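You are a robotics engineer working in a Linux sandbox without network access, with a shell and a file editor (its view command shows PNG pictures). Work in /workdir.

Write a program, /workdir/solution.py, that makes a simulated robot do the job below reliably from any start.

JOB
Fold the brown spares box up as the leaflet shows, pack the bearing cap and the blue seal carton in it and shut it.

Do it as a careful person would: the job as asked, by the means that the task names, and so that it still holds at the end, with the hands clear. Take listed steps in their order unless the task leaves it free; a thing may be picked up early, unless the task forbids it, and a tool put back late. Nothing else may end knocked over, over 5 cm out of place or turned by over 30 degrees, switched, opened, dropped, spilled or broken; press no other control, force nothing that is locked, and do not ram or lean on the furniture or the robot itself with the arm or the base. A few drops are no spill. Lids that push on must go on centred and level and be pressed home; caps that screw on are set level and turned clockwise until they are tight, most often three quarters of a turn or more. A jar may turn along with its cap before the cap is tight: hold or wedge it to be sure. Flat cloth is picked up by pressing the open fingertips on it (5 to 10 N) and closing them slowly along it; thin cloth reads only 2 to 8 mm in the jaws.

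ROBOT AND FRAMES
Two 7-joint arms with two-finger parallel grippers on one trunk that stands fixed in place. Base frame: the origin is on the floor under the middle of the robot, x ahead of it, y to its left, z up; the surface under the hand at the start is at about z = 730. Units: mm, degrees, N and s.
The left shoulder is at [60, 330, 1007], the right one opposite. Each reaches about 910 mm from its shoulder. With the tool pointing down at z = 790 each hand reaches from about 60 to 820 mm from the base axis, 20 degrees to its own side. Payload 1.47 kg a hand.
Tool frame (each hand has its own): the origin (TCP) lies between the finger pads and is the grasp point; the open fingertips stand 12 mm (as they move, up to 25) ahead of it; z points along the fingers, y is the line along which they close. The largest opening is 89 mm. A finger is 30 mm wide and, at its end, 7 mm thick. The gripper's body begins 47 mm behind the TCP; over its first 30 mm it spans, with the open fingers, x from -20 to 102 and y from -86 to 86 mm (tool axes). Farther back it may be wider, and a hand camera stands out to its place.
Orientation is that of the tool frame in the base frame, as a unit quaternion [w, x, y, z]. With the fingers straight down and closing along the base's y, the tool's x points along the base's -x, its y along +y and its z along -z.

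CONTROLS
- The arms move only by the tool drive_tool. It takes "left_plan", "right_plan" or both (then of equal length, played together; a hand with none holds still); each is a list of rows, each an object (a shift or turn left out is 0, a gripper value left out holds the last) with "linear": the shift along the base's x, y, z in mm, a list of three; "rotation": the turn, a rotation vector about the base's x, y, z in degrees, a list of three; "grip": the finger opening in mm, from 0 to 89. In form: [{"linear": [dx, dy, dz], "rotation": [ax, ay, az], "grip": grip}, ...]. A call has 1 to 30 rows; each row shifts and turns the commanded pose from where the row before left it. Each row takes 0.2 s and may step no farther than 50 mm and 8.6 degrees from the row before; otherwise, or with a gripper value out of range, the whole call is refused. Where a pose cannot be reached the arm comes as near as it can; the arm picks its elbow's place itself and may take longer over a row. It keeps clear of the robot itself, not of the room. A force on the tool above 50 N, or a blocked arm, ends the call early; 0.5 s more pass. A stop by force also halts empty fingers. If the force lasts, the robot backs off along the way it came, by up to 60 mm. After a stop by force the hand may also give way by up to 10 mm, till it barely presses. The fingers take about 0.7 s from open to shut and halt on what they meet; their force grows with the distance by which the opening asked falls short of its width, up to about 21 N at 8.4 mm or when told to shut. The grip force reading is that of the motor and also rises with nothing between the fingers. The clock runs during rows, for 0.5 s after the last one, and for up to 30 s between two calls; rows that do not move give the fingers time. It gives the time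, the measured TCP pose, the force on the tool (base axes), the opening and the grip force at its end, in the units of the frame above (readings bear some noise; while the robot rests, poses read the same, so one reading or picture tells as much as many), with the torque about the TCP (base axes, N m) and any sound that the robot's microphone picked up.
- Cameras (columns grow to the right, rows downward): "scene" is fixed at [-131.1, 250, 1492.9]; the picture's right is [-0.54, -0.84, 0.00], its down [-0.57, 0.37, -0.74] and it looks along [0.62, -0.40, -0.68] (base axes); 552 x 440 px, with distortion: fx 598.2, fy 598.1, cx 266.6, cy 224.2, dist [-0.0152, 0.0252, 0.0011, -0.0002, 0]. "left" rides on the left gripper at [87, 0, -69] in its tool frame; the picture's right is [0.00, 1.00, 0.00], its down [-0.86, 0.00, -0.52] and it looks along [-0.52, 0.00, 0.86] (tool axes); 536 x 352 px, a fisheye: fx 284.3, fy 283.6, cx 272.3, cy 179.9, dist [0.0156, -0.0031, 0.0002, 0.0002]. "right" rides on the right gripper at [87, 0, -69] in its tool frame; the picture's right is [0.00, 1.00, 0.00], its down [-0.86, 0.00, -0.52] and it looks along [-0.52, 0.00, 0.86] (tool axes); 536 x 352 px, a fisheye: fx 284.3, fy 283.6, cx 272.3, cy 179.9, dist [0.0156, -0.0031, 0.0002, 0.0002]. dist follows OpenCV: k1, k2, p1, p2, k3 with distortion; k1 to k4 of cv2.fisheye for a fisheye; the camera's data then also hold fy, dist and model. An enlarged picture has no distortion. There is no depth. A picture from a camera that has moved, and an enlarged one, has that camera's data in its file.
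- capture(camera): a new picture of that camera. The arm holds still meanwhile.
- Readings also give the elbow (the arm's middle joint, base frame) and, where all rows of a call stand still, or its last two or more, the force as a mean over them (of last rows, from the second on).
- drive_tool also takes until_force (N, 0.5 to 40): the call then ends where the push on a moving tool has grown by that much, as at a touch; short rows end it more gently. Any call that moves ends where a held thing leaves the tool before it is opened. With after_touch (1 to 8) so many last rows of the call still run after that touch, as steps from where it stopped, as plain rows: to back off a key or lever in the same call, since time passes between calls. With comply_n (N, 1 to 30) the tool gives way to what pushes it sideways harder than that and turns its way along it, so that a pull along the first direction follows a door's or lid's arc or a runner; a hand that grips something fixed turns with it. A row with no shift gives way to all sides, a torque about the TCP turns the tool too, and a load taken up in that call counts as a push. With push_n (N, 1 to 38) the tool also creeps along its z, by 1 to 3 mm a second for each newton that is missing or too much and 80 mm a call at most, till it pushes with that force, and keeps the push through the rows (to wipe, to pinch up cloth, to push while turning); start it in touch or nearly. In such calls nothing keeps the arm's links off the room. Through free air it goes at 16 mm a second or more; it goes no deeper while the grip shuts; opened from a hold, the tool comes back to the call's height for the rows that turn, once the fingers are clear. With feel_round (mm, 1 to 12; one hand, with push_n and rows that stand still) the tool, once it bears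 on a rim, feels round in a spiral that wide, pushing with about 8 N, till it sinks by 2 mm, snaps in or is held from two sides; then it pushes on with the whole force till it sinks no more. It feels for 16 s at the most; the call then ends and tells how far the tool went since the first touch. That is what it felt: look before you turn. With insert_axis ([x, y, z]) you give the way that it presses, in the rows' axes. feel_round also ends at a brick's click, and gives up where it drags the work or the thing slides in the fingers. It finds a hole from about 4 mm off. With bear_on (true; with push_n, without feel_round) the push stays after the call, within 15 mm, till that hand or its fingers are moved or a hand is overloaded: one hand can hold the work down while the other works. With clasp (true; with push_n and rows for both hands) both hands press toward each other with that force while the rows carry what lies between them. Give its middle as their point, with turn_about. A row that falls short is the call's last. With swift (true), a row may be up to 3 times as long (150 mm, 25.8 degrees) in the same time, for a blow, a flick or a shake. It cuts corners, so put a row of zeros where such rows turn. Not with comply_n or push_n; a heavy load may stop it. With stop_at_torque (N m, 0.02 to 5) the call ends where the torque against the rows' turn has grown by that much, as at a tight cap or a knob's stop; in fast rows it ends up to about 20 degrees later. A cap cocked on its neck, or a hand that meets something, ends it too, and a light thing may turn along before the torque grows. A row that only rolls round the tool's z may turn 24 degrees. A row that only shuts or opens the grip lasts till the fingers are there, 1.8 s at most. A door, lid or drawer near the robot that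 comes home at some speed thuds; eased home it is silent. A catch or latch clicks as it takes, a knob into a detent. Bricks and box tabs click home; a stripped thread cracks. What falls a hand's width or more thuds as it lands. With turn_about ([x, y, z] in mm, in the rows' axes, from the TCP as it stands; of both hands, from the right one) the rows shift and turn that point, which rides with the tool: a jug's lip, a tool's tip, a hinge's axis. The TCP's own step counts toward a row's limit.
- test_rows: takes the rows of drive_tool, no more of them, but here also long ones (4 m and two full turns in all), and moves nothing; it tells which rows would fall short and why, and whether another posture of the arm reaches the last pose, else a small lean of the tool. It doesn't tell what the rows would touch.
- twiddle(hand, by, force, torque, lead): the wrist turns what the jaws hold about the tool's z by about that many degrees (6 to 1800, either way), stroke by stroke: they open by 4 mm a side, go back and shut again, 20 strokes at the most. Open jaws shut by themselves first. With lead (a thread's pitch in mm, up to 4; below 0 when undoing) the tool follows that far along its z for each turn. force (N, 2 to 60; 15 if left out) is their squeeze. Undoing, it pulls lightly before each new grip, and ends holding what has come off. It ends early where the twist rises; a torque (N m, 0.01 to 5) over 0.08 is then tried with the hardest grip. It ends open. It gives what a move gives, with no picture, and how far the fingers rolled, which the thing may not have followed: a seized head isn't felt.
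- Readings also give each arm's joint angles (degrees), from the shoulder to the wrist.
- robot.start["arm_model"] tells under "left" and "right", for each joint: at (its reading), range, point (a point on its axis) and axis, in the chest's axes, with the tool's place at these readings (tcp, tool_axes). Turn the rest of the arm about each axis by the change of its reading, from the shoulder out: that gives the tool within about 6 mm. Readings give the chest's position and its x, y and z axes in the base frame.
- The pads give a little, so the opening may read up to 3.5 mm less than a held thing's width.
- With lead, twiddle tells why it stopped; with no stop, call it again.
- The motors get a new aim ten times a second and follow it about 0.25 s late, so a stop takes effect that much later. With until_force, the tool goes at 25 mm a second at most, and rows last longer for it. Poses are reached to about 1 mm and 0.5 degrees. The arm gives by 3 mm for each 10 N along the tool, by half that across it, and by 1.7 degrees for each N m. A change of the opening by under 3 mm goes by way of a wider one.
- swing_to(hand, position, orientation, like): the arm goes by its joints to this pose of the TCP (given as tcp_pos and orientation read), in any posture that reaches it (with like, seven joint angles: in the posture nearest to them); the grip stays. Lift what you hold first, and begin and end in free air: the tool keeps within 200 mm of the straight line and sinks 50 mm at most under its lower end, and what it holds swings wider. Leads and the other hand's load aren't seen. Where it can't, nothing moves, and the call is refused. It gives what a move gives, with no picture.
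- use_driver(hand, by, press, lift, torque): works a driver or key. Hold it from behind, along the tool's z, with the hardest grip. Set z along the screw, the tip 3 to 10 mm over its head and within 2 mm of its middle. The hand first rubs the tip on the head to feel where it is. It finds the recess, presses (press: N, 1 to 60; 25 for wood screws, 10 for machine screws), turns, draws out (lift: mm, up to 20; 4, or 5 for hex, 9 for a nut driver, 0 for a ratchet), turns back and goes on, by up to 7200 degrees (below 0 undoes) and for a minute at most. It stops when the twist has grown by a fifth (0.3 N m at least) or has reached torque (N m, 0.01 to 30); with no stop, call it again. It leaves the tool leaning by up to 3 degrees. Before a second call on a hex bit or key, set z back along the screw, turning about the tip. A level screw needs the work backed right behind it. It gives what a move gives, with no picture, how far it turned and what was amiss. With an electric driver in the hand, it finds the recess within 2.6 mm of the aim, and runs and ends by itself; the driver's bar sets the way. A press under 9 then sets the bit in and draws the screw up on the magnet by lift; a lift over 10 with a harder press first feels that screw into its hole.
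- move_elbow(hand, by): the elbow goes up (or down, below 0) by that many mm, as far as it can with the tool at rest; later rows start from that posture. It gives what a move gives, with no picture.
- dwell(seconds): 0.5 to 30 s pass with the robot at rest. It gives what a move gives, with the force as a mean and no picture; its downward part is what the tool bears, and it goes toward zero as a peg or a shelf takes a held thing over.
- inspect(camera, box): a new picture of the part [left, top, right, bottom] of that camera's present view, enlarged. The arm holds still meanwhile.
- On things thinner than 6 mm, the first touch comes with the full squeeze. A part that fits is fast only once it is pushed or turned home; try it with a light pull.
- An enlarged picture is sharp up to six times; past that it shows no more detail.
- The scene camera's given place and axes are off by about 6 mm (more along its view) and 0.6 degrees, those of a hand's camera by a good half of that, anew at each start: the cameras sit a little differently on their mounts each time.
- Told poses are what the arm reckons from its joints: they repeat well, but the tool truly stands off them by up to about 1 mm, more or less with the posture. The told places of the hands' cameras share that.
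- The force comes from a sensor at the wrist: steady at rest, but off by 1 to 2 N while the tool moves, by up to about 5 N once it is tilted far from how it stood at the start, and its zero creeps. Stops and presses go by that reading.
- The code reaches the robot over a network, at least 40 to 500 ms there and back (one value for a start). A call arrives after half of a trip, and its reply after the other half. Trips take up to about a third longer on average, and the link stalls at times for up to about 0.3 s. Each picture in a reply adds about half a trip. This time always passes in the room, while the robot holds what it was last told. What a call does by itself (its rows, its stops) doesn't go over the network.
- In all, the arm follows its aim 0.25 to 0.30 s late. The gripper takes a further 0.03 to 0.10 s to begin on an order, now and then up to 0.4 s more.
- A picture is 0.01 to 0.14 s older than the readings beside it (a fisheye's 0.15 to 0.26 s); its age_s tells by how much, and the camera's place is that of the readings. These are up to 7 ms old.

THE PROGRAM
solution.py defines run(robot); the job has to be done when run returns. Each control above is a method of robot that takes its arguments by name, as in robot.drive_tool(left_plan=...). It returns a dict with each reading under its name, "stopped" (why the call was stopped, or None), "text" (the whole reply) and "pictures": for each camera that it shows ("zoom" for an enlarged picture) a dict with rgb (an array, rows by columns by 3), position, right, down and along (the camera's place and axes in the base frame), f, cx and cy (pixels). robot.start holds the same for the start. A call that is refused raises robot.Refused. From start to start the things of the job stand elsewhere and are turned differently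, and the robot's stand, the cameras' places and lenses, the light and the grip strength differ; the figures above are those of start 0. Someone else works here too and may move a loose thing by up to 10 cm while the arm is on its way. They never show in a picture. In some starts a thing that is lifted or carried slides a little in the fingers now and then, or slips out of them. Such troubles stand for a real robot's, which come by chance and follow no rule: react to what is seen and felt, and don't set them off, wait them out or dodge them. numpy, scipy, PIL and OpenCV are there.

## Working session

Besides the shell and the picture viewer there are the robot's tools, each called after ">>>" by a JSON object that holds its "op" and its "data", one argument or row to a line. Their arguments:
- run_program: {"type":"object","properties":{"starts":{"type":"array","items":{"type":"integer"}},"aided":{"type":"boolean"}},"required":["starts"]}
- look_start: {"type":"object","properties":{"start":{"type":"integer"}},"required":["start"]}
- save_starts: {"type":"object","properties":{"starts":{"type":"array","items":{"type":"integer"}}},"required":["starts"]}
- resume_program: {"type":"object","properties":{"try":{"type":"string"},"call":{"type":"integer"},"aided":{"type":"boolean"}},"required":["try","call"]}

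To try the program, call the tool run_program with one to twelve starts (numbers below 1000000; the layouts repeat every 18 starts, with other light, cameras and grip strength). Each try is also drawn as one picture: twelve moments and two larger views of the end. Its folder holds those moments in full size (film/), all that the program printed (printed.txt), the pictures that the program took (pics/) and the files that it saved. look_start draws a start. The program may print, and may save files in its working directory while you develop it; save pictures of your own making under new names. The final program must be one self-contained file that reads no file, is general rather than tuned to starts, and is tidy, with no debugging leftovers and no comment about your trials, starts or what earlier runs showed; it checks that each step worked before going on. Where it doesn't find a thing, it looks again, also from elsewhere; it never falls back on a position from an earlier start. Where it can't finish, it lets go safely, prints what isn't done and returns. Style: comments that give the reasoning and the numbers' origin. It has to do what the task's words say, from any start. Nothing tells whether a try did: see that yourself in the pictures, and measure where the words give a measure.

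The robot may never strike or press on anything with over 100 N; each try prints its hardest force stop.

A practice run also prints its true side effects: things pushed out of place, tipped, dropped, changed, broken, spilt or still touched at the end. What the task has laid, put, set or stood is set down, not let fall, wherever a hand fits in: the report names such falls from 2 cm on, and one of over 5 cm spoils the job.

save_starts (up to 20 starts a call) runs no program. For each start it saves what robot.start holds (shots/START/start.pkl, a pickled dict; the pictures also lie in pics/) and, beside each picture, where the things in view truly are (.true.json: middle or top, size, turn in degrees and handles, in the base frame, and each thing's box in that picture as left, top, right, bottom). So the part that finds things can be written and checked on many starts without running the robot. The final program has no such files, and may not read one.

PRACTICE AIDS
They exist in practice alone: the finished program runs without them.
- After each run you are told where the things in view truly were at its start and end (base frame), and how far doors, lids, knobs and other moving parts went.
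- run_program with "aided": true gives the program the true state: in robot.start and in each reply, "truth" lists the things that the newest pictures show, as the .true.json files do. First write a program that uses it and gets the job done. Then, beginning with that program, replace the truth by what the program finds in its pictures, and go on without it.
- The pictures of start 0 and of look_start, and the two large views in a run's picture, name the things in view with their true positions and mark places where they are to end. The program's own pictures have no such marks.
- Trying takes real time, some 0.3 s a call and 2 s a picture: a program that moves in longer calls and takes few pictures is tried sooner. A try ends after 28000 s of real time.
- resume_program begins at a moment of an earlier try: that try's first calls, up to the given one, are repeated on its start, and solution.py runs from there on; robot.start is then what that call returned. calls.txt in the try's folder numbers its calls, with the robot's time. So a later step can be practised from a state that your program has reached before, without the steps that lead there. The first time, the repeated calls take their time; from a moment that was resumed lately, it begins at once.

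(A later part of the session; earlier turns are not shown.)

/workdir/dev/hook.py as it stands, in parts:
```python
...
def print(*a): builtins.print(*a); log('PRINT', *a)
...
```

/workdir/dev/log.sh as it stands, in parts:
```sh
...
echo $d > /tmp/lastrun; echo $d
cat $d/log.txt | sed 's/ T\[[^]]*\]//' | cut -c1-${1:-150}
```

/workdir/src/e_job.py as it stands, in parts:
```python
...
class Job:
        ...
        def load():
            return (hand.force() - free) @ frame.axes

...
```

```bash
cd /workdir && cut -c1-230 runs/041_start13/log.txt | tail -9; echo; tail -32 runs/038_start9/log.txt | cut -c1-260; cat runs/041_start13/printed.txt | tail -5; python3 - <<'E'
import pickle
s=pickle.load(open('/workdir/runs/041_start13/state_277.pkl','rb'))
for k,v in s['truth'].items(): print(k,v)
E
```

```text
289 543s shut_lid.rise l [ -4. 90.1 130.2] F [-0.4 1.4 0.6] g0.0 o [0 0 1] | Ls=90 Rs=89 LF=90 RF=90 LB=87 RB=85 fw=90 wt=81 iw=98 bw=90 lid=79 Lw=88 Rw=88 fl=99 | [-0.2 0.3 -0.1]
290 545s stand_by.hover l [ 0.5 230. 230.5] F [-0.7 0.8 0.4] g0.0 o [1 0 0] | Ls=90 Rs=89 LF=90 RF=90 LB=87 RB=85 fw=90 wt=81 iw=98 bw=90 lid=79 Lw=88 Rw=88 fl=99 | [-0.2 0.3 -0.1] [ 62 -3 -32 117 -2 66 111]
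291 546s do_all.shut_lid r [ 1.2 24.3 50.9] F [0.5 0.3 1.4] g0.0 o [0 1 0] | Ls=90 Rs=89 LF=90 RF=90 LB=87 RB=85 fw=90 wt=81 iw=98 bw=90 lid=91 Lw=88 Rw=88 fl=99 | [-0.2 0.3 -0.1]
292 550s shut_lid.wait r [ 1.2 24.3 50.9] F [0.6 0.2 0.9] g0.0 o [0 1 0] | Ls=90 Rs=89 LF=90 RF=90 LB=87 RB=85 fw=90 wt=81 iw=98 bw=90 lid=91 Lw=88 Rw=88 fl=99 | [-0.2 0.3 -0.1]
293 551s do_all.shut_lid r [ 0.6 16.4 92.3] F [-0.4 0.3 0.4] g0.0 o [0 1 0] | Ls=90 Rs=89 LF=90 RF=90 LB=87 RB=85 fw=90 wt=81 iw=98 bw=86 lid=75 Lw=88 Rw=88 fl=99 | [-0.2 0.3 -0.1]
294 552s shut_lid.rise r [ 1.1 16.9 130. ] F [ 0.3 -0.2 0. ] g0.0 o [-1 1 0] | Ls=90 Rs=89 LF=90 RF=90 LB=87 RB=85 fw=90 wt=81 iw=98 bw=83 lid=63 Lw=88 Rw=88 fl=99 | [-0.2 0.3 -0.1]
295 554s stand_by.hover r [ 1.3 -340. 229.2] F [0.4 0.4 0.2] g0.0 o [0 1 0] | Ls=90 Rs=89 LF=90 RF=90 LB=87 RB=85 fw=90 wt=81 iw=98 bw=52 lid=54 Lw=88 Rw=88 fl=99 | [-0.2 0.3 -0.1] [-78 18 70 105 -17 70 58]
PRINT The box is folded, packed and shut.
END Ls=90 Rs=89 LF=90 RF=90 LB=87 RB=85 fw=90 wt=81 iw=98 bw=52 lid=54 Lw=88 Rw=88 fl=99

403 pinch r[ -0.2 -300.2 15.6] F[-2.3 1.2 0.7] g2.9 o[ 0 -2 28]|Ls=89 Rs=89 LB=85 RB=85 fw=90 wt=79 iw=100 Lw=81 Rw=81 fl=90|[0 0] 171
406 lift r[ -0.1 -208.7 180. ] F[-0.4 -4. 4.2] g3.2 o[ 0 -2 27]|Ls=89 Rs=89 LB=85 RB=85 fw=90 wt=79 iw=100 bw=41 lid=14 Lw=81 Rw=81 fl=74|[0 0] 171
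407 lower r[ 0.9 -280.3 95.1] F[ 1.7 -3.6 2.2] g3.2 o[ 0 -1 28]|Ls=89 Rs=89 LB=85 RB=85 fw=90 wt=79 iw=100 bw=20 lid=3 Lw=81 Rw=81 fl=84|[0 0] 172
410 off r[ -0.4 -269.1 165.3] F[ 0.4 -0.4 0.8] g44.7 o[ 0 -1 27]|Ls=89 Rs=89 LB=85 RB=85 fw=90 wt=79 iw=100 bw=10 lid=-1 Lw=81 Rw=81 fl=84|[0 0] 172
414 under r[ 0.6 -293.9 7.4] F[-0.9 -1.9 1. ] g0.0 o[ 0 -2 27]|Ls=89 Rs=89 LB=85 RB=85 fw=90 wt=79 iw=100 bw=10 lid=-1 Lw=81 Rw=81 fl=87|[0 0] 172
416 up r[ 0.1 -215. 154.9] F[-1.5 -0.2 0. ] g0.0 o[ 0 -1 27]|Ls=89 Rs=89 LB=86 RB=86 fw=90 wt=79 iw=100 bw=46 lid=11 Lw=81 Rw=81 fl=88|[0 0] 172
418 up r[ 0.5 -99.9 190.7] F[-0.2 -0.4 0.6] g0.0 o[ 0 -1 27]|Ls=89 Rs=89 LB=89 RB=89 fw=90 wt=79 iw=100 bw=82 lid=10 Lw=81 Rw=81 fl=88|[0 0] 172
420 over r[ 0.7 -8.9 163. ] F[-0.6 -0.7 1.2] g0.0 o[ 0 -1 28]|Ls=89 Rs=89 LB=90 RB=90 fw=90 wt=79 iw=100 bw=90 lid=36 Lw=81 Rw=81 fl=88|[0 0] 172
423 rest r[ 1.8 -191.5 142.4] F[-0.6 -2.5 6.3] g0.0 o[ 0 -1 28]|Ls=89 Rs=89 LB=85 RB=86 fw=90 wt=79 iw=100 bw=43 lid=25 Lw=81 Rw=81 fl=88|[0 0] 172
430 horn l[ 0.4 74.1 58.1] F[ 0. -0.1 0. ] g0.0 o[-1 0 1]|Ls=89 Rs=89 LB=86 RB=86 fw=90 wt=79 iw=100 bw=46 lid=16 Lw=81 Rw=81 fl=88|[0 0] 172
432 hold l[ 1. 74.3 57.7] F[-3.6 0.5 11.8] g0.0 o[0 0 1]|Ls=89 Rs=89 LB=86 RB=86 fw=90 wt=79 iw=100 bw=46 lid=15 Lw=81 Rw=81 fl=88|[0 0] 172
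434 hold l[ 1. 74.3 57.6] F[-0.3 -0.7 11.7] g0.0 o[0 0 1]|Ls=89 Rs=89 LB=86 RB=86 fw=90 wt=80 iw=99 bw=46 lid=15 Lw=81 Rw=81 fl=88|[0 0] 172
437 shut r[ 0.3 -14.5 142.7] F[ 0.1 -0.6 2.1] g0.0 o[ 0 0 12]|Ls=89 Rs=89 LB=90 RB=90 fw=90 wt=80 iw=99 bw=90 lid=40 Lw=81 Rw=81 fl=88|[0 0] 172
438 shut r[ -0.1 -6.7 128.8] F[-1.3 -0.8 2.1] g0.0 o[ 0 0 12]|Ls=89 Rs=89 LB=90 RB=90 fw=90 wt=80 iw=99 bw=90 lid=47 Lw=85 Rw=85 fl=88|[0 0] 172
439 shut r[ 0.8 1.2 118.3] F[-0.1 -0.8 1.9] g0.0 o[-1 0 12]|Ls=89 Rs=89 LB=90 RB=90 fw=90 wt=80 iw=99 bw=90 lid=54 Lw=87 Rw=87 fl=88|[0 0] 172
440 shut r[ 0.6 8.8 106.8] F[ 0.6 -0.7 2. ] g0.0 o[ 0 0 12]|Ls=89 Rs=89 LB=90 RB=90 fw=90 wt=80 iw=99 bw=90 lid=61 Lw=87 Rw=87 fl=88|[0 0] 172
441 shut r[ 0.1 14.2 96.9] F[-1. -2.1 2.8] g0.0 o[-1 1 11]|Ls=89 Rs=89 LB=90 RB=90 fw=90 wt=80 iw=99 bw=90 lid=67 Lw=87 Rw=87 fl=92|[0 0] 172
442 shut r[ 0.5 18. 85.5] F[-0.8 -1.2 2.3] g0.0 o[ 0 1 11]|Ls=89 Rs=89 LB=90 RB=90 fw=90 wt=80 iw=99 bw=90 lid=73 Lw=87 Rw=87 fl=103|[0 0] 172
443 shut r[ 0.6 21.1 75.3] F[0.2 0.3 2.7] g0.0 o[ 0 1 11]|Ls=89 Rs=89 LB=90 RB=90 fw=90 wt=80 iw=99 bw=90 lid=78 Lw=87 Rw=87 fl=103|[0 0] 172
449 home r[ 0.8 22.7 66.7] F[0.5 0.4 2.4] g0.0 o[0 0 0]|Ls=89 Rs=89 LB=90 RB=90 fw=90 wt=80 iw=99 bw=90 lid=83 Lw=88 Rw=88 fl=95|[0 0] 172
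450 home r[ 0.5 23.1 61.1] F[0. 1.2 2.6] g0.0 o[0 0 0]|Ls=89 Rs=89 LB=90 RB=90 fw=90 wt=80 iw=99 bw=90 lid=86 Lw=88 Rw=88 fl=94|[0 0] 172
451 home r[ 0.3 23.3 55.5] F[0. 1.4 2.6] g0.0 o[0 0 0]|Ls=89 Rs=89 LB=90 RB=90 fw=90 wt=80 iw=99 bw=90 lid=89 Lw=88 Rw=88 fl=91|[0 0] 172
452 home r[ 0.2 23.4 52.2] F[-0.4 0.8 3.3] g0.0 o[0 0 0]|Ls=89 Rs=89 LB=90 RB=90 fw=90 wt=80 iw=99 bw=90 lid=90 Lw=88 Rw=88 fl=90|[0 0] 172
r_width: 0.0
right_grasp_force: 17.4
right_joint angles: [46.0, 33.8, 1.0, 100.1, 8.2, 38.1, 48.9]
right_elbow: [202.9, -180.9, 1221.2]
right joints allow a turn about the tool's z of: [150.0, -260.0]
chest position: [-0.1, 0.1, 1007.1]
chest axes: [[1.0, 0.0, 0.0], [0.0, 1.0, 0.0], [0.0, 0.0, 1.0]]
458 off r[ 0.5 -11.4 131.8] F[-0.4 0.4 0.8] g0.0 o[0 0 0]|Ls=89 Rs=89 LB=90 RB=90 fw=90 wt=80 iw=99 bw=90 lid=91 Lw=88 Rw=88 fl=90|[0 0] 172
465 end r[ 0.9 -70.7 212. ] F[-0.3 0.3 0.7] g0.0 o[ 0 0 -1]|Ls=89 Rs=89 LB=90 RB=90 fw=90 wt=80 iw=99 bw=90 lid=91 Lw=88 Rw=88 fl=90|[0 0] 172
The box is folded, packed and shut.
brown spares box {'name': 'brown spares box', 'centre': [497.0, -125.0, 731.0], 'size': [203.0, 173.0, 3.0], 'yaw': -171.0, 'tilt': 0, 'foot_top_z': [730.0, 733.0], 'n': 277}
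bearing cap {'name': 'bearing cap', 'centre': [463.0, -141.0, 745.0], 'size': [80.0, 24.0, 24.0], 'yaw': 99.0, 'tilt': 0, 'foot_top_z': [733.0, 757.0], 'n': 277}
inside {'name': 'brown spares box inside', 'top': [497.0, -127.0, 733.0], 'size': [176.0, 136.0], 'yaw': -171.0, 'n': 277}
blue seal carton {'name': 'blue seal carton', 'centre': [528.0, -131.0, 744.0], 'size': [45.0, 45.0, 22.0], 'yaw': -171.0, 'tilt': 0, 'foot_top_z': [733.0, 755.0], 'n': 277}
lid {'name': 'brown spares box lid', 'centre': [527.0, -308.0, 819.0], 'moves': 'turns', 'axis': [-0.99, -0.16, 0.0], 'pivot': [518.0, -252.0, 760.0], 'now': 11.5, 'shut_open': [90.0, 0.0], 'n': 277}
back wall {'name': 'brown spares box back wall', 'centre': [514.0, -232.0, 746.0], 'moves': 'turns', 'axis': [-0.99, -0.16, 0.0], 'pivot': [511.0, -211.0, 731.0], 'now': 34.6, 'shut_open': [90.0, 0.0], 'n': 277}
left lid wing {'name': 'brown spares box left lid wing', 'centre': [622.0, -281.0, 835.0], 'handles': [[622.0, -278.0, 854.0]], 'moves': 'turns', 'axis': [0.11, -0.68, 0.72], 'pivot': [622.0, -293.0, 819.0], 'now': 86.9, 'shut_open': [90.0, 0.0], 'n': 274}
right lid wing {'name': 'brown spares box right lid wing', 'centre': [428.0, -312.0, 835.0], 'handles': [[426.0, -310.0, 854.0]], 'moves': 'turns', 'axis': [-0.11, 0.68, -0.72], 'pivot': [431.0, -324.0, 819.0], 'now': 85.9, 'shut_open': [90.0, 0.0], 'n': 277}
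left back ear {'name': 'brown spares box left back ear', 'centre': [583.0, -197.0, 757.0], 'handles': [[561.0, -202.0, 747.0]], 'moves': 'turns', 'axis': [-0.01, 0.0, -1.0], 'pivot': [611.0, -191.0, 758.0], 'now': 86.9, 'shut_open': [90.0, 0.0], 'n': 277}
lid flap {'name': 'brown spares box lid flap', 'centre': [533.0, -349.0, 892.0], 'handles': [[532.0, -339.0, 902.0]], 'moves': 'turns', 'axis': [-0.99, -0.16, 0.0], 'pivot': [536.0, -364.0, 878.0], 'now': 90.1, 'shut_open': [90.0, 0.0], 'n': 277}
right back ear {'name': 'brown spares box right back ear', 'centre': [438.0, -222.0, 757.0], 'handles': [[460.0, -220.0, 753.0]], 'moves': 'turns', 'axis': [-0.01, 0.0, 1.0], 'pivot': [410.0, -224.0, 758.0], 'now': 85.2, 'shut_open': [90.0, 0.0], 'n': 277}
left side {'name': 'brown spares box left side', 'centre': [597.0, -109.0, 757.0], 'moves': 'turns', 'axis': [0.16, -0.99, 0.0], 'pivot': [597.0, -109.0, 731.0], 'now': 89.5, 'shut_open': [90.0, 0.0], 'n': 274}
right side {'name': 'brown spares box right side', 'centre': [396.0, -142.0, 757.0], 'moves': 'turns', 'axis': [-0.16, 0.99, 0.0], 'pivot': [396.0, -142.0, 731.0], 'now': 89.3, 'shut_open': [90.0, 0.0], 'n': 277}
inner wall {'name': 'brown spares box inner wall', 'centre': [484.0, -47.0, 759.0], 'handles': [[484.0, -47.0, 741.0]], 'moves': 'turns', 'axis': [0.99, 0.16, 0.0], 'pivot': [484.0, -46.0, 784.0], 'now': 98.5, 'shut_open': [90.0, 0.0], 'n': 277}
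wall top {'name': 'brown spares box wall top', 'centre': [483.0, -43.0, 783.0], 'moves': 'turns', 'axis': [0.99, 0.16, 0.0], 'pivot': [483.0, -40.0, 782.0], 'now': 80.6, 'shut_open': [90.0, 0.0], 'n': 277}
front wall {'name': 'brown spares box front wall', 'centre': [483.0, -40.0, 757.0], 'moves': 'turns', 'axis': [0.99, 0.16, 0.0], 'pivot': [483.0, -40.0, 731.0], 'now': 89.5, 'shut_open': [90.0, 0.0], 'n': 277}
leaflet {'name': 'leaflet', 'centre': [904.0, -282.0, 863.0], 'size': [420.0, 193.0, 265.0], 'yaw': -83.0, 'tilt': 0, 'foot_top_z': [730.0, 995.0], 'n': 15}
left front ear {'name': 'brown spares box left front ear', 'centre': [555.0, -31.0, 757.0], 'handles': [[532.0, -35.0, 747.0]], 'moves': 'turns', 'axis': [0.01, 0.0, 1.0], 'pivot': [584.0, -27.0, 758.0], 'now': 89.6, 'shut_open': [90.0, 0.0], 'n': 277}
right front ear {'name': 'brown spares box right front ear', 'centre': [412.0, -55.0, 757.0], 'handles': [[434.0, -51.0, 753.0]], 'moves': 'turns', 'axis': [0.01, 0.0, -1.0], 'pivot': [383.0, -60.0, 758.0], 'now': 89.6, 'shut_open': [90.0, 0.0], 'n': 277}
red stock carton {'name': 'red stock carton', 'centre': [888.0, 190.0, 750.0], 'size': [80.0, 50.0, 40.0], 'yaw': -89.0, 'tilt': 0, 'foot_top_z': [730.0, 770.0], 'n': 246}
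white stock carton {'name': 'white stock carton', 'centre': [888.0, 70.0, 742.0], 'size': [90.0, 55.0, 25.0], 'yaw': -92.0, 'tilt': 0, 'foot_top_z': [730.0, 755.0], 'n': 246}
green stock carton {'name': 'green stock carton', 'centre': [888.0, 310.0, 745.0], 'size': [60.0, 45.0, 30.0], 'yaw': -94.0, 'tilt': 0, 'foot_top_z': [730.0, 760.0], 'n': 246}
gauge caddy {'name': 'gauge caddy', 'centre': [541.0, 445.0, 748.0], 'size': [220.0, 345.0, 36.0], 'yaw': -90.0, 'tilt': 0, 'foot_top_z': [730.0, 766.0], 'n': 268}
```

View /workdir/runs/041_start13/film.png

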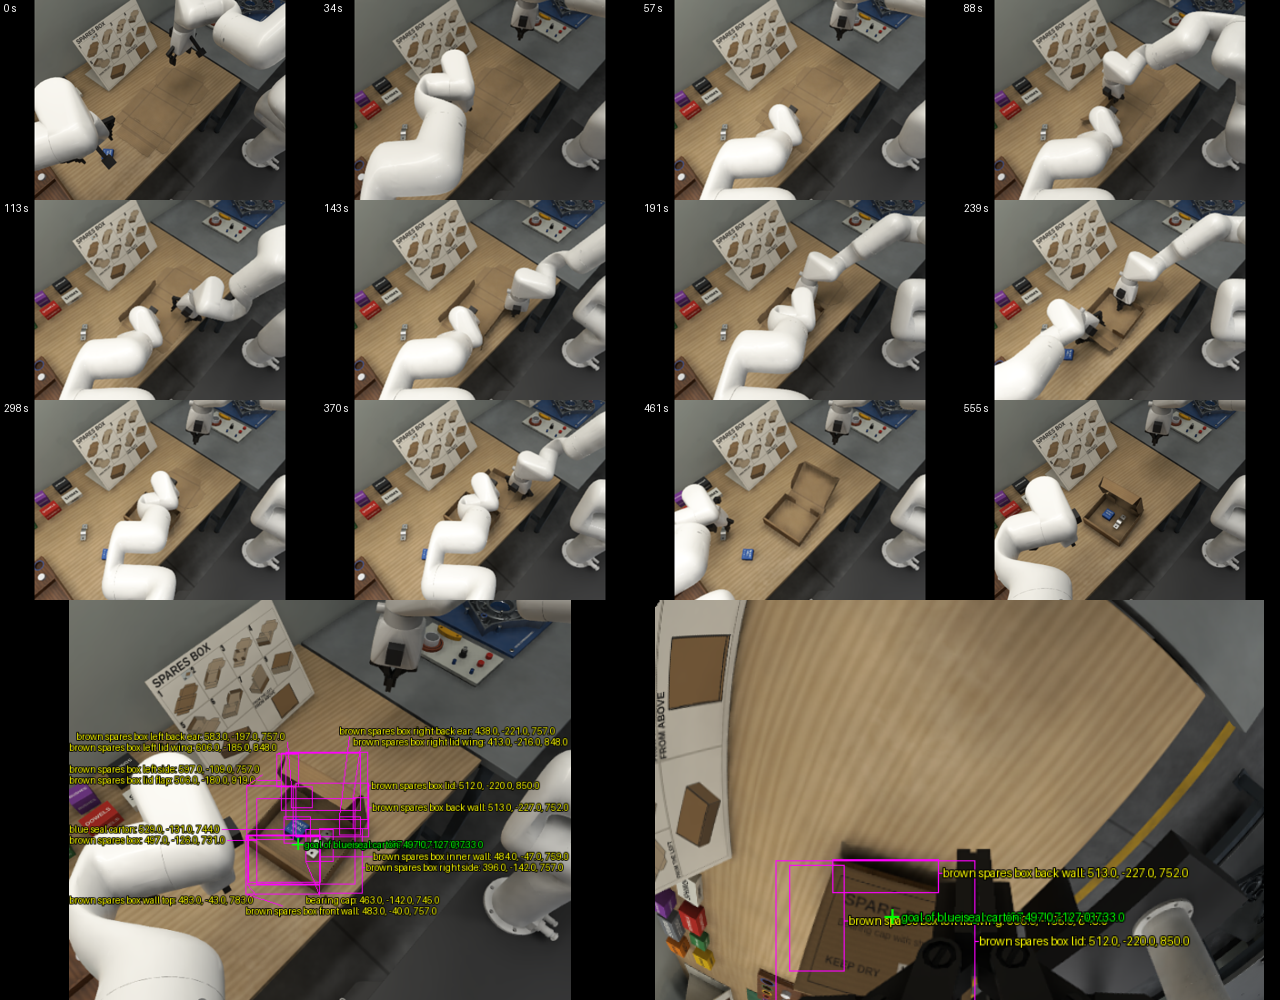

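```bash
cd /workdir && for s in 13 3 16; do echo "--- $s"; sed -n "/===== .*'front'/,/PRINT\|===== .*flap/p" runs/041_start$s/log.txt | sed 's/Ls=.*RB=[0-9]* //' | cut -c1-170 | grep -v "right_sides\|scoop.touch" | head -30; done
```

```text
--- 13
===== ('make_ready', 'front', 43) call 106 [ 506.2 -160.3 8.8]
107 208s locate.rise l [ 62.8 108.2 109.3] F [0. 0.2 0.2] g0.0 o [ 1 2 28] | | [ 0.1 0.3 -0. ]
108 209s locate.hover l [ -0.6 112. 147.5] F [-0.2 0.1 0.3] g0.0 o [ 1 1 29] | | [ 0.1 0.3 -0. ] [ 37 23 6 98 -3 59 132]
fit [ 0. 0.1 -0.1] [ 5. 13.]
located [ 506.2 -160.6 8.8] err [0. 0. 0.]
117 224s scoop.hover l [ 1.4 151. 110.8] F [-0.5 -0.1 0.4] g74.8 o [ 1 2 29] | | [-0.2 0.2 0. ] [ 24 18 16 115 -10 42 60]
118 226s roll_front_wall.scoop l [ 2.6 150.9 10.5] F [-0.4 0.3 0.2] g75.1 o [ 0 2 29] | | [-0.2 0.2 0. ]
120 228s roll_front_wall.scoop l [ 3.2 164.7 7.4] F [-0.3 0.1 0.2] g74.8 o [ 0 1 29] | | [-0.2 0.2 0. ]
123 233s roll_front_wall.scoop l [ 3.2 156.3 3. ] F [-1. 9.3 4. ] g77.2 o [ 1 1 28] | | [-0.2 0.2 0. ]
124 239s roll_front_wall.scoop l [ -1. 139.4 54.2] F [0.3 6.8 1.6] g76.3 o [ 1 0 28] | fw=17 wt=13 iw=12 | [-0.4 1.2 0.3]
125 242s roll_front_wall.scoop l [ -0.5 121.7 68.1] F [0.2 3.5 0.9] g75.7 o [ 0 0 29] | fw=32 wt=12 iw=11 | [-0.4 1.2 0.3]
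126 246s fold.roll_front_wall l [-0.4 41.6 53.8] F [-0.3 -1.5 4.4] g0.0 o [ 0 0 29] | fw=83 wt=84 iw=13 | [-0.3 1.4 0.3]
127 250s fold.roll_front_wall l [-0.6 70.3 41. ] F [ 0.1 -0.5 3.1] g60.0 o [ 1 1 28] | fw=84 wt=90 iw=9 | [-0.3 1.4 0.3]
128 252s fold.roll_front_wall l [-0.7 72.7 21.9] F [ 1.1 -1.4 0.9] g31.3 o [ 1 1 28] | fw=88 wt=96 iw=47 | [-0.3 1.4 0.3] STOP stopped in row 6 (left hand): the held thin
129 253s fold.roll_front_wall l [-1.3 72.9 20.6] F [-1.6 -2. 2.2] g31.3 o [ 1 1 28] | fw=89 wt=97 iw=48 | [-0.4 1.2 0.3]
130 255s fold.roll_front_wall l [ 0.1 71.2 9.7] F [-0.1 -1.5 3.6] g34.0 o [ 2 1 28] | fw=89 wt=97 iw=52 | [-0.4 1.2 0.3]
131 256s fold.roll_front_wall l [-0.2 75.1 8.5] F [-0.4 -2.2 1.8] g26.4 o [ 2 1 28] | fw=89 wt=97 iw=62 | [-0.4 1.2 0.3]
132 258s fold.roll_front_wall l [-0.3 75.6 8.4] F [ 0.9 -6.8 0.2] g24.5 o [ 1 1 29] | fw=89 wt=94 iw=67 | [-0.4 1.2 0.3]
133 259s fold.roll_front_wall l [-0.4 79.1 9. ] F [-0.4 -5.2 0.2] g18.9 o [ 2 1 28] | fw=89 wt=79 iw=89 | [-0.4 1. 0.3]
134 260s fold.roll_front_wall l [-0.3 82.3 9.2] F [ 0.8 -5.2 1.8] g11.6 o [ 2 1 28] | fw=90 wt=70 iw=108 | [-0.4 0.8 0.3]
135 262s roll_front_wall.grip l [-0.4 83.3 9.2] F [ 0.6 -4.5 1.4] g9.2 o [ 2 2 28] | fw=90 wt=71 iw=109 | [-0.4 0.6 0.4]
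136 262s fold.roll_front_wall l [ 0.8 80.9 8.8] F [-0.4 0.6 0.5] g26.4 o [ 2 2 28] | fw=90 wt=78 iw=101 | [-0.4 0.6 0.4]
137 264s roll_front_wall.rise l [ -0.5 80.3 110.3] F [-0.2 0.4 0.3] g26.4 o [ 1 2 28] | fw=90 wt=78 iw=101 | [-0.4 0.6 0.4]
===== ('make_ready', 'flap', -4) call 137 [ 506.2 -160.6 8.8]
--- 3
===== ('make_ready', 'front', 59) call 102 [ 455.8 -119.4 18. ]
103 193s locate.rise l [ 63.2 106.7 110.8] F [-0.2 -0. -0.1] g0.0 o [-1 -1 27] | | [-0.1 0.1 -0.1]
104 194s locate.hover l [ -0.5 110. 150.1] F [-0.2 -0.4 0. ] g0.0 o [-1 -1 28] | | [-0.1 0.1 -0.1] [ 33 10 11 116 -2 54 144]
fit [-2.1 0.2 0.3] [ 5. 11.]
located [ 455.9 -119.4 18.1] err [0. 0. 0.]
113 209s scoop.hover l [ 2.5 149.4 113.9] F [-0.1 -0.4 0.3] g75.2 o [-3 -1 30] | | [0. 0. 0.] [ 26 5 17 132 -8 39 71]
114 211s roll_front_wall.scoop l [ 2.6 149.4 12.7] F [-0.1 -0.3 0.3] g75.2 o [-1 -1 28] | | [0. 0. 0.]
116 214s roll_front_wall.scoop l [ 2.8 164.9 7.4] F [-0. -0.1 0.1] g75.2 o [-1 -1 27] | | [0. 0. 0.]
118 216s roll_front_wall.scoop l [ 2.8 164.8 3.2] F [-0.1 0. -0.2] g75.2 o [-1 0 27] | | [0. 0. 0.]
120 218s roll_front_wall.scoop l [ 3. 155.5 3.3] F [-0.7 9.6 5.2] g77.6 o [-1 -1 27] | | [0. 0. 0.]
121 225s roll_front_wall.scoop l [ -2.2 137.9 55.3] F [0.2 6.5 2. ] g76.9 o [-2 -3 28] | fw=15 wt=16 iw=14 | [-0.2 1.4 0. ]
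122 227s roll_front_wall.scoop l [ -1.5 120.9 68.6] F [0.9 3.3 0.4] g76.0 o [-1 -2 27] | fw=30 wt=14 iw=11 | [-0.2 1.4 0. ]
123 231s fold.roll_front_wall l [-0.4 41. 53.1] F [ 0.3 -2.7 4.3] g0.0 o [-2 -2 27] | fw=82 wt=86 iw=13 | [-0.2 1.4 0. ]
124 236s fold.roll_front_wall l [ 0.8 70.6 42.4] F [-0.1 1.4 3.3] g62.9 o [-1 -3 29] | fw=52 wt=107 iw=4 | [-0.2 1.4 0. ]
125 238s fold.roll_front_wall l [ 1. 67.8 28.2] F [ 0.4 -4. 10.1] g36.0 o [-1 -3 29] | fw=60 wt=101 iw=8 | [-0.2 1.4 0. ]
126 239s fold.roll_front_wall l [ 1.1 69.7 14.2] F [-0.2 0.6 3.7] g39.6 o [-1 -3 28] | fw=59 wt=101 iw=8 | [-0.2 1.3 0. ] STOP stopped in row 1 (left hand): the held thin
127 240s fold.roll_front_wall l [ 0.7 69. 12.8] F [-0.3 -0.9 9.1] g40.0 o [-2 -3 28] | fw=60 wt=101 iw=8 | [-0.2 1.3 0. ]
128 241s fold.roll_front_wall l [ 0.6 74.2 12.6] F [-0.4 0.9 7.9] g40.0 o [-1 -3 29] | fw=54 wt=104 iw=7 | [-0.2 1.3 0. ]
129 242s fold.roll_front_wall l [ 0.7 77.1 12.3] F [-1. 0.9 7.9] g39.6 o [-1 -3 29] | fw=52 wt=105 iw=7 | [-0.4 1.3 0.1]
130 243s fold.roll_front_wall l [ 0.6 80. 11.9] F [-0.7 1.1 7.8] g39.6 o [-1 -3 29] | fw=48 wt=106 iw=7 | [-0.4 1.3 0.1]
131 244s fold.roll_front_wall l [ 0.7 83.3 11.4] F [-0. 0.9 6.5] g39.6 o [-1 -3 29] | fw=45 wt=107 iw=7 | [-0.4 1.3 0.1]
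132 249s roll_front_wall.grip l [ 0.7 83.7 11.3] F [-0.3 1.3 6.5] g39.6 o [-1 -3 29] | fw=44 wt=108 iw=7 | [-0.4 1.3 0.1]
133 250s fold.roll_front_wall l [ 0.5 80.7 11.4] F [-0.7 4. 6.7] g39.2 o [-1 -3 29] | fw=47 wt=108 iw=7 | [-0.4 1.3 0.1]
134 251s roll_front_wall.rise l [ -0.4 78.2 104.3] F [ 0.2 -0.2 0.2] g33.6 o [-2 -3 29] | fw=45 wt=46 | [ 0. 1.4 -0. ] STOP stopped in row 3 (left hand): the held thing l
135 252s roll_front_wall.rise l [ -0.6 80.1 109. ] F [-0.6 -0.4 -0.2] g34.0 o [-2 -3 29] | fw=45 wt=46 | [-0. 1.2 -0. ]
PRINT Trying again: the front wall is not locked
===== ('make_ready', 'front', 60) call 139 [ 455.9 -119.4 18.1]
140 259s stand_by.hover l [ 0.5 230. 229.6] F [ 0.1 -0.7 0. ] g0.0 o [ 0 -1 0] | fw=44 wt=46 | [ 2.8 0.1 -0.1] [ 17 -15 17 129 5 66 119]
141 260s hold.hover r [ -0.5 -20.6 115.4] F [-0.2 -0.7 0.2] g0.0 o [0 0 0] | fw=44 wt=46 | [ 2.8 0. -0.1] [-46 10 62 131 21 48 73]
142 262s make_ready.hold r [ 0. -21. 14.9] F [-0.2 -1. 0.4] g0.0 o [0 0 0] | fw=44 wt=46 | [ 2.8 0. -0.1]
--- 16
===== ('make_ready', 'front', 25) call 98 [518. -31.8 -4.5]
99 217s locate.rise l [ 64.3 106.8 110.3] F [-0.1 0.2 -0.1] g0.0 o [-1 1 27] | | [-0.2 -0. -0.1]
100 218s locate.hover l [ 0.6 109.8 151.4] F [-0.3 -0. 0. ] g0.0 o [-2 0 29] | | [-0.2 -0. -0.1] [ 29 15 0 108 0 57 104]
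fit [-3.9 0.1 0.6] [ 5. 11.]
located [518.2 -31.8 -4.4] err [0. 0. 0.]
109 236s scoop.hover l [ 3.1 148.5 113.9] F [-0.1 0.1 0.2] g74.4 o [-1 0 30] | | [0. 0. 0.] [ 19 13 5 121 0 40 24]
110 238s roll_front_wall.scoop l [ 3.3 148.8 12.9] F [0. 0. 0.4] g74.4 o [-2 0 30] | | [0. 0. 0.]
112 241s roll_front_wall.scoop l [ 3.2 165.2 7.2] F [-0.5 0.1 -0.2] g74.4 o [-1 1 29] | | [-0.2 -0. 0. ]
115 246s roll_front_wall.scoop l [ 3.5 156.4 3.5] F [-0.2 8. 1.9] g76.8 o [-1 0 29] | | [-0.2 -0. 0. ]
116 252s roll_front_wall.scoop l [ -0.6 141.6 54.1] F [-0.3 7.8 1.9] g76.8 o [-1 0 27] | fw=14 wt=14 iw=13 | [-0.4 0.8 0.4]
117 255s roll_front_wall.scoop l [ -0.5 122.8 68.5] F [0.6 4.2 0.9] g75.7 o [-1 0 28] | fw=31 wt=12 iw=11 | [-0.4 0.8 0.4]
118 260s fold.roll_front_wall l [ 1.3 42.6 52.8] F [ 0.4 -0.8 3.7] g0.0 o [-1 0 27] | fw=84 wt=86 iw=12 | [-0.4 0.8 0.4]
119 264s fold.roll_front_wall l [-0. 70.8 41.7] F [-0.2 -0.3 2.8] g60.8 o [-1 0 28] | fw=84 wt=90 iw=9 | [-0.4 0.8 0.4]
120 266s fold.roll_front_wall l [ 0.8 71.7 23.4] F [-0.6 -1.2 3.2] g32.8 o [ 0 0 27] | fw=88 wt=96 iw=44 | [-0.4 0.8 0.4] STOP stopped in row 6 (left hand): the held thin
121 268s fold.roll_front_wall l [ 0.8 73.2 21.5] F [ 1.2 -2.2 1. ] g30.8 o [-1 0 27] | fw=88 wt=97 iw=49 | [-0.4 0.8 0.4] STOP stopped in row 1 (left hand): the held thin
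122 269s fold.roll_front_wall l [ 0.8 73.2 21.5] F [ 1.3 -2.6 2.7] g30.8 o [-1 0 27] | fw=88 wt=97 iw=49 | [-0.4 0.8 0.4]
123 270s fold.roll_front_wall l [-0.3 72.4 8.6] F [-0.1 -1.7 3.5] g34.1 o [-1 1 27] | fw=89 wt=97 iw=54 | [-0.4 0.8 0.4]
124 272s fold.roll_front_wall l [-0.6 74.4 7.4] F [ 1.5 -1.7 0.3] g27.2 o [-1 0 27] | fw=89 wt=97 iw=61 | [-0.4 0.8 0.4] STOP stopped in row 1 (left hand): the held thing
125 273s fold.roll_front_wall l [-0.6 74.4 7.5] F [ 0.9 -3.1 -0.5] g26.8 o [-1 0 27] | fw=89 wt=97 iw=61 | [-0.4 0.8 0.4]
126 274s fold.roll_front_wall l [-0.6 75.4 7.8] F [ 1.6 -5.5 -0.3] g25.2 o [-1 0 27] | fw=89 wt=94 iw=66 | [-0.2 0.6 0.4]
127 276s fold.roll_front_wall l [-1. 78.2 8.3] F [ 1.6 -6.3 0.1] g19.6 o [-1 0 28] | fw=89 wt=81 iw=86 | [0. 0.4 0.2]
128 277s fold.roll_front_wall l [-0.8 80. 8.5] F [-0.1 -6.4 0.7] g16.4 o [-1 1 26] | fw=89 wt=74 iw=96 | [0. 0.4 0.2]
129 278s roll_front_wall.grip l [-0.7 80.6 8.5] F [-0.2 -5.6 1.8] g15.2 o [-1 1 26] | fw=89 wt=72 iw=101 | [0. 0.2 0.3]
130 280s fold.roll_front_wall l [-0.3 80.8 9.5] F [-0.1 0.2 0.2] g25.6 o [-1 1 27] | fw=89 wt=71 iw=103 | [0. 0.2 0.3]
131 281s roll_front_wall.rise l [ -0.8 80.8 109. ] F [-0.2 0.2 -0.3] g25.6 o [ 0 1 26] | fw=89 wt=71 iw=103 | [0. 0.2 0.3]
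PRINT Trying again: the front wall is not locked
===== ('make_ready', 'front', 25) call 135 [518.2 -31.8 -4.4]
136 289s stand_by.hover l [ 0.4 229.6 230.9] F [-0.3 0.4 0.2] g0.0 o [-1 1 0] | fw=51 wt=55 iw=59 | [4.7 2.5 0. ] [ 17 4 -2 109 0 67 82]
137 290s hold.hover r [ 0.4 -21.3 115.5] F [-1.1 0.7 -0.1] g0.0 o [0 0 0] | fw=51 wt=55 iw=59 | [4.7 2.5 0. ] [ 60 16 -38 122 47 44 84]
138 292s make_ready.hold r [ 0.6 -21.1 16.2] F [-1.2 1.4 0.2] g0.0 o [0 0 0] | fw=51 wt=55 iw=59 | [4.7 2.5 0. ]
```

```bash
cd /workdir && sed -n '/def front3/,/^def [a-z]/p' dev/steps.py; cat dev/grip.py
```

```text
def front3(b,h,az=0):
    b.c,b.B=truthframe(b); f=1 if az==0 else -1
    def W(y,z,lean,g,s=1): return (*b.P([0,y,z],tool(az,lean,90),[0,s*f*g/2,tipz(g)]),g)
    arc=lambda cy,cz,r,t:(cy+r*np.cos(np.radians(t)),cz+r*np.sin(np.radians(t)))
    segs=[[W(*arc(86.6,1.5,91,t),l,g,-1) for t,l,g in ((50,20,75),(58,16,68),(65,12,61),(72,8,54),(79,4,47),(86,0,40),(93,0,34))],
      [W(*arc(86,54,39,t),0,g,-1) for t,g in ((108,30),(120,30),(132,30),(144,26),(156,22))],
      [W(*arc(84,54,39,t),0,g,-1) for t,g in ((168,16),(178,10),(184,4),(186,0))],
      [W(43,50,-7,0),W(42,50,-14,0)],
      [W(42,50,-14,g) for g in range(6,61,6)],
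      [W(42,50,l,60) for l in (-6,2,10,18)],
      [W(*arc(80,53,41,t),l,g) for t,l,g in ((192,18,56),(202,16,52))],
      [W(*arc(80,53,41,t),l,g) for t,l,g in ((213,12,46),(225,8,40))],
      [W(57,22,4,33),W(63,21,2,27)],[W(69,20,0,21),W(74,20,0,15)],[W(79,20,0,8)],[W(83.3,20,0,0)]]
    loc=lambda g:[0,f*g/2,tipz(g)]; ims=[]
    for s in segs:
        r=b.path(h,s,step=15); b.st('roll',h,loc); snd(r); ims.append(b.cap(h)['rgb'][100:,100:436])
    from PIL import Image
    Image.fromarray(np.vstack([np.hstack(ims[i:i+4]) for i in (0,4,8)])).save('my.png')
    b.shift(h,[0,0,0],g=30); b.shift(h,[0,0,100]); b.st('off',h)

def sweep2(b,h,pose,locC,top,back=70):
import sys,glob,cv2
sys.path.insert(0,'/workdir/dev')
from lib import *
from PIL import Image
out=pickle.load(open('runs/004_start14/grip.pkl','rb'))
ims=[]
for name,g,p,R,pic in out:
    S=2.6 if pic['f']<2000 else 4.0
    n=520
    u=(np.arange(n)-n/2)/S; v=(np.arange(n)-n)/S+40
    U,V=np.meshgrid(u,v)
    L=np.stack([0*U,U,V],-1) if name=='front' else np.stack([U+20,0*U,V],-1)
    uv=project(pic,p+L@R.T).astype(np.float32)
    im=cv2.remap(pic['rgb'],uv[...,0],uv[...,1],cv2.INTER_CUBIC)
    im=(255*(im/255)**.55).astype(np.uint8)
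    for t in range(-160,101,20):
        i=int((t-40)*S+n); j=int((t-(20 if name!='front' else 0))*S+n/2)
        cv2.line(im,(0,i),(n,i),(255,0,0) if t==0 else (0,160,0)); cv2.putText(im,str(t),(0,i),0,.4,(255,0,0))
        cv2.line(im,(j,0),(j,n),(255,0,0) if t==0 else (0,160,0)); cv2.putText(im,str(t),(j,12),0,.4,(255,0,0))
    cv2.putText(im,f'{name} {g}',(40,40),0,.7,(0,0,255),2)
    ims.append(im)
ims+= [ims[0]*0]*(12-len(ims))
Image.fromarray(np.vstack([np.hstack(ims[i:i+3]) for i in (0,3)])).save('tmp/a.png')
Image.fromarray(np.vstack([np.hstack(ims[i:i+2]) for i in (6,8)])).save('tmp/b.png')
```

```bash
cd /workdir && grep -H "'heard" runs/041_start*/log.txt | sed 's/Ls=.*RB=[0-9]* //' | cut -c1-220; grep -c . runs/041_start13/calls.txt; sed -n '130,140p' runs/041_start13/calls.txt | cut -c1-200; python3 - <<'E'
import pickle
s=pickle.load(open('/workdir/runs/041_start13/state_277.pkl','rb'))
print({k:(v if k not in('text','truth','arm_model') else '') for k,v in s['readings'].items()})
E
```

```text
runs/041_start13/log.txt:157 302s locate.hover r [ 0.7 -291.2 151.5] F [-0.4 0.1 0.2] g0.0 o [-1 1 29] | fw=90 wt=80 iw=99 | [-4.3 4.4 -0.2] {'heard': 'click, click'} [-73 19 67 117 -21 57 76]
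runs/041_start9/log.txt:294 602s shut_lid.bear_down l [ 0.3 87. 52.3] F [-4.6 2.7 12.7] g0.0 o [0 0 1] | fw=90 wt=80 iw=99 bw=35 lid=12 Lw=90 Rw=85 fl=89 | [ 0.1 -0.1 0.1] {'heard': 'click, click'} [ 54 6 -22 145 48 21 9
295
130 254.6 s drive_tool
131 256.2 s drive_tool
132 257.6 s drive_tool
133 259.0 s drive_tool
134 260.4 s drive_tool
135 261.5 s drive_tool
136 262.5 s drive_tool
137 263.9 s drive_tool
138 267.1 s drive_tool
139 268.5 s drive_tool
140 269.5 s drive_tool
{'stopped': None, 'text': '', 'clock': 519.0, 'left_tcp_pos': [458.3, -131.0, 954.9], 'left_orientation': [0.001, 0.963, 0.001, 0.269], 'left_force': [-0.8, 0.6, 0.9], 'left_ft_torque': [-0.07, -0.02, -0.04], 'left_gripper_width': 88.7, 'left_grasp_force': 0.0, 'left_joint angles': [77.6, 17.4, -23.9, 106.4, -27.7, 42.6, 74.0], 'left_elbow': [110.0, 203.9, 1272.0], 'right_tcp_pos': [554.2, -463.9, 985.6], 'right_orientation': [-0.005, 0.862, -0.506, -0.002], 'right_force': [0.0, 0.2, 0.3], 'right_ft_torque': [-0.02, 0.02, 0.01], 'right_gripper_width': 0.0, 'right_grasp_force': 22.8, 'right_joint angles': [-78.5, 19.6, 71.6, 104.1, -19.1, 70.6, 59.5], 'right_elbow': [132.0, -432.0, 1277.1], 'chest position': [-0.0, 0.0, 1007.2], 'chest axes': [[1.0, 0.0, 0.0], [0.0, 1.0, 0.0], [0.0, 0.0, 1.0]], 'truth': '', 'arm_model': '', "left joints allow a turn about the tool's z of": [250.0, -150.0], 'left_mean force': [-0.76, 0.56, 0.83], 'right_mean force': [-0.06, 0.34, 0.33], 'taken': '', "right joints allow a turn about the tool's z of": [120.0, -260.0], 'stopped in row 7 (left hand)': "the force on the tool changed by as much as was asked; the commanded pose now lies on the row's line, as far along as the tool got", 'left_still pressing with': 28, 'stopped in row 5 (right hand)': "the force on the tool changed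 by as much as was asked; the commanded pose now lies on the row's line, as far along as the tool got", 'stopped in row 3 (right hand)': "the force on the tool changed by as much as was asked; the commanded pose now lies on the row's line, as far along as the tool got", 'stopped in row 7 (right hand)': "the force on the tool changed by as much as was asked; the commanded pose now lies on the row's line, as far along as the tool got", 'stopped in row 6 (right hand)': "the force on the tool changed by as much as was asked; the commanded pose now lies on the row's line, as far along as the tool got", 'stopped in row 4 (right hand)': "the force on the tool changed by as much as was asked; the commanded pose now lies on the row's line, as far along as the tool got", 'right_still pressing with': 28, 'stopped in row 4 (left hand)': "the force on the tool changed by as much as was asked; the commanded pose now lies on the row's line, as far along as the tool got", 'stopped in row 3 (left hand)': "the force on the tool changed by as much as was asked; the commanded pose now lies on the row's line, as far along as the tool got", 'stopped in row 6 (left hand)': 'the held thing left the tool; the commanded pose is now the measured one', 'heard': 'click, click', 'stopped in row 2 (left hand)': "the force on the tool changed by as much as was asked; the commanded pose now lies on the row's line, as far along as the tool got", 'stopped in row 15 (left hand)': "the force on the tool changed by as much as was asked; the commanded pose now lies on the row's line, as far along as the tool got"}
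```

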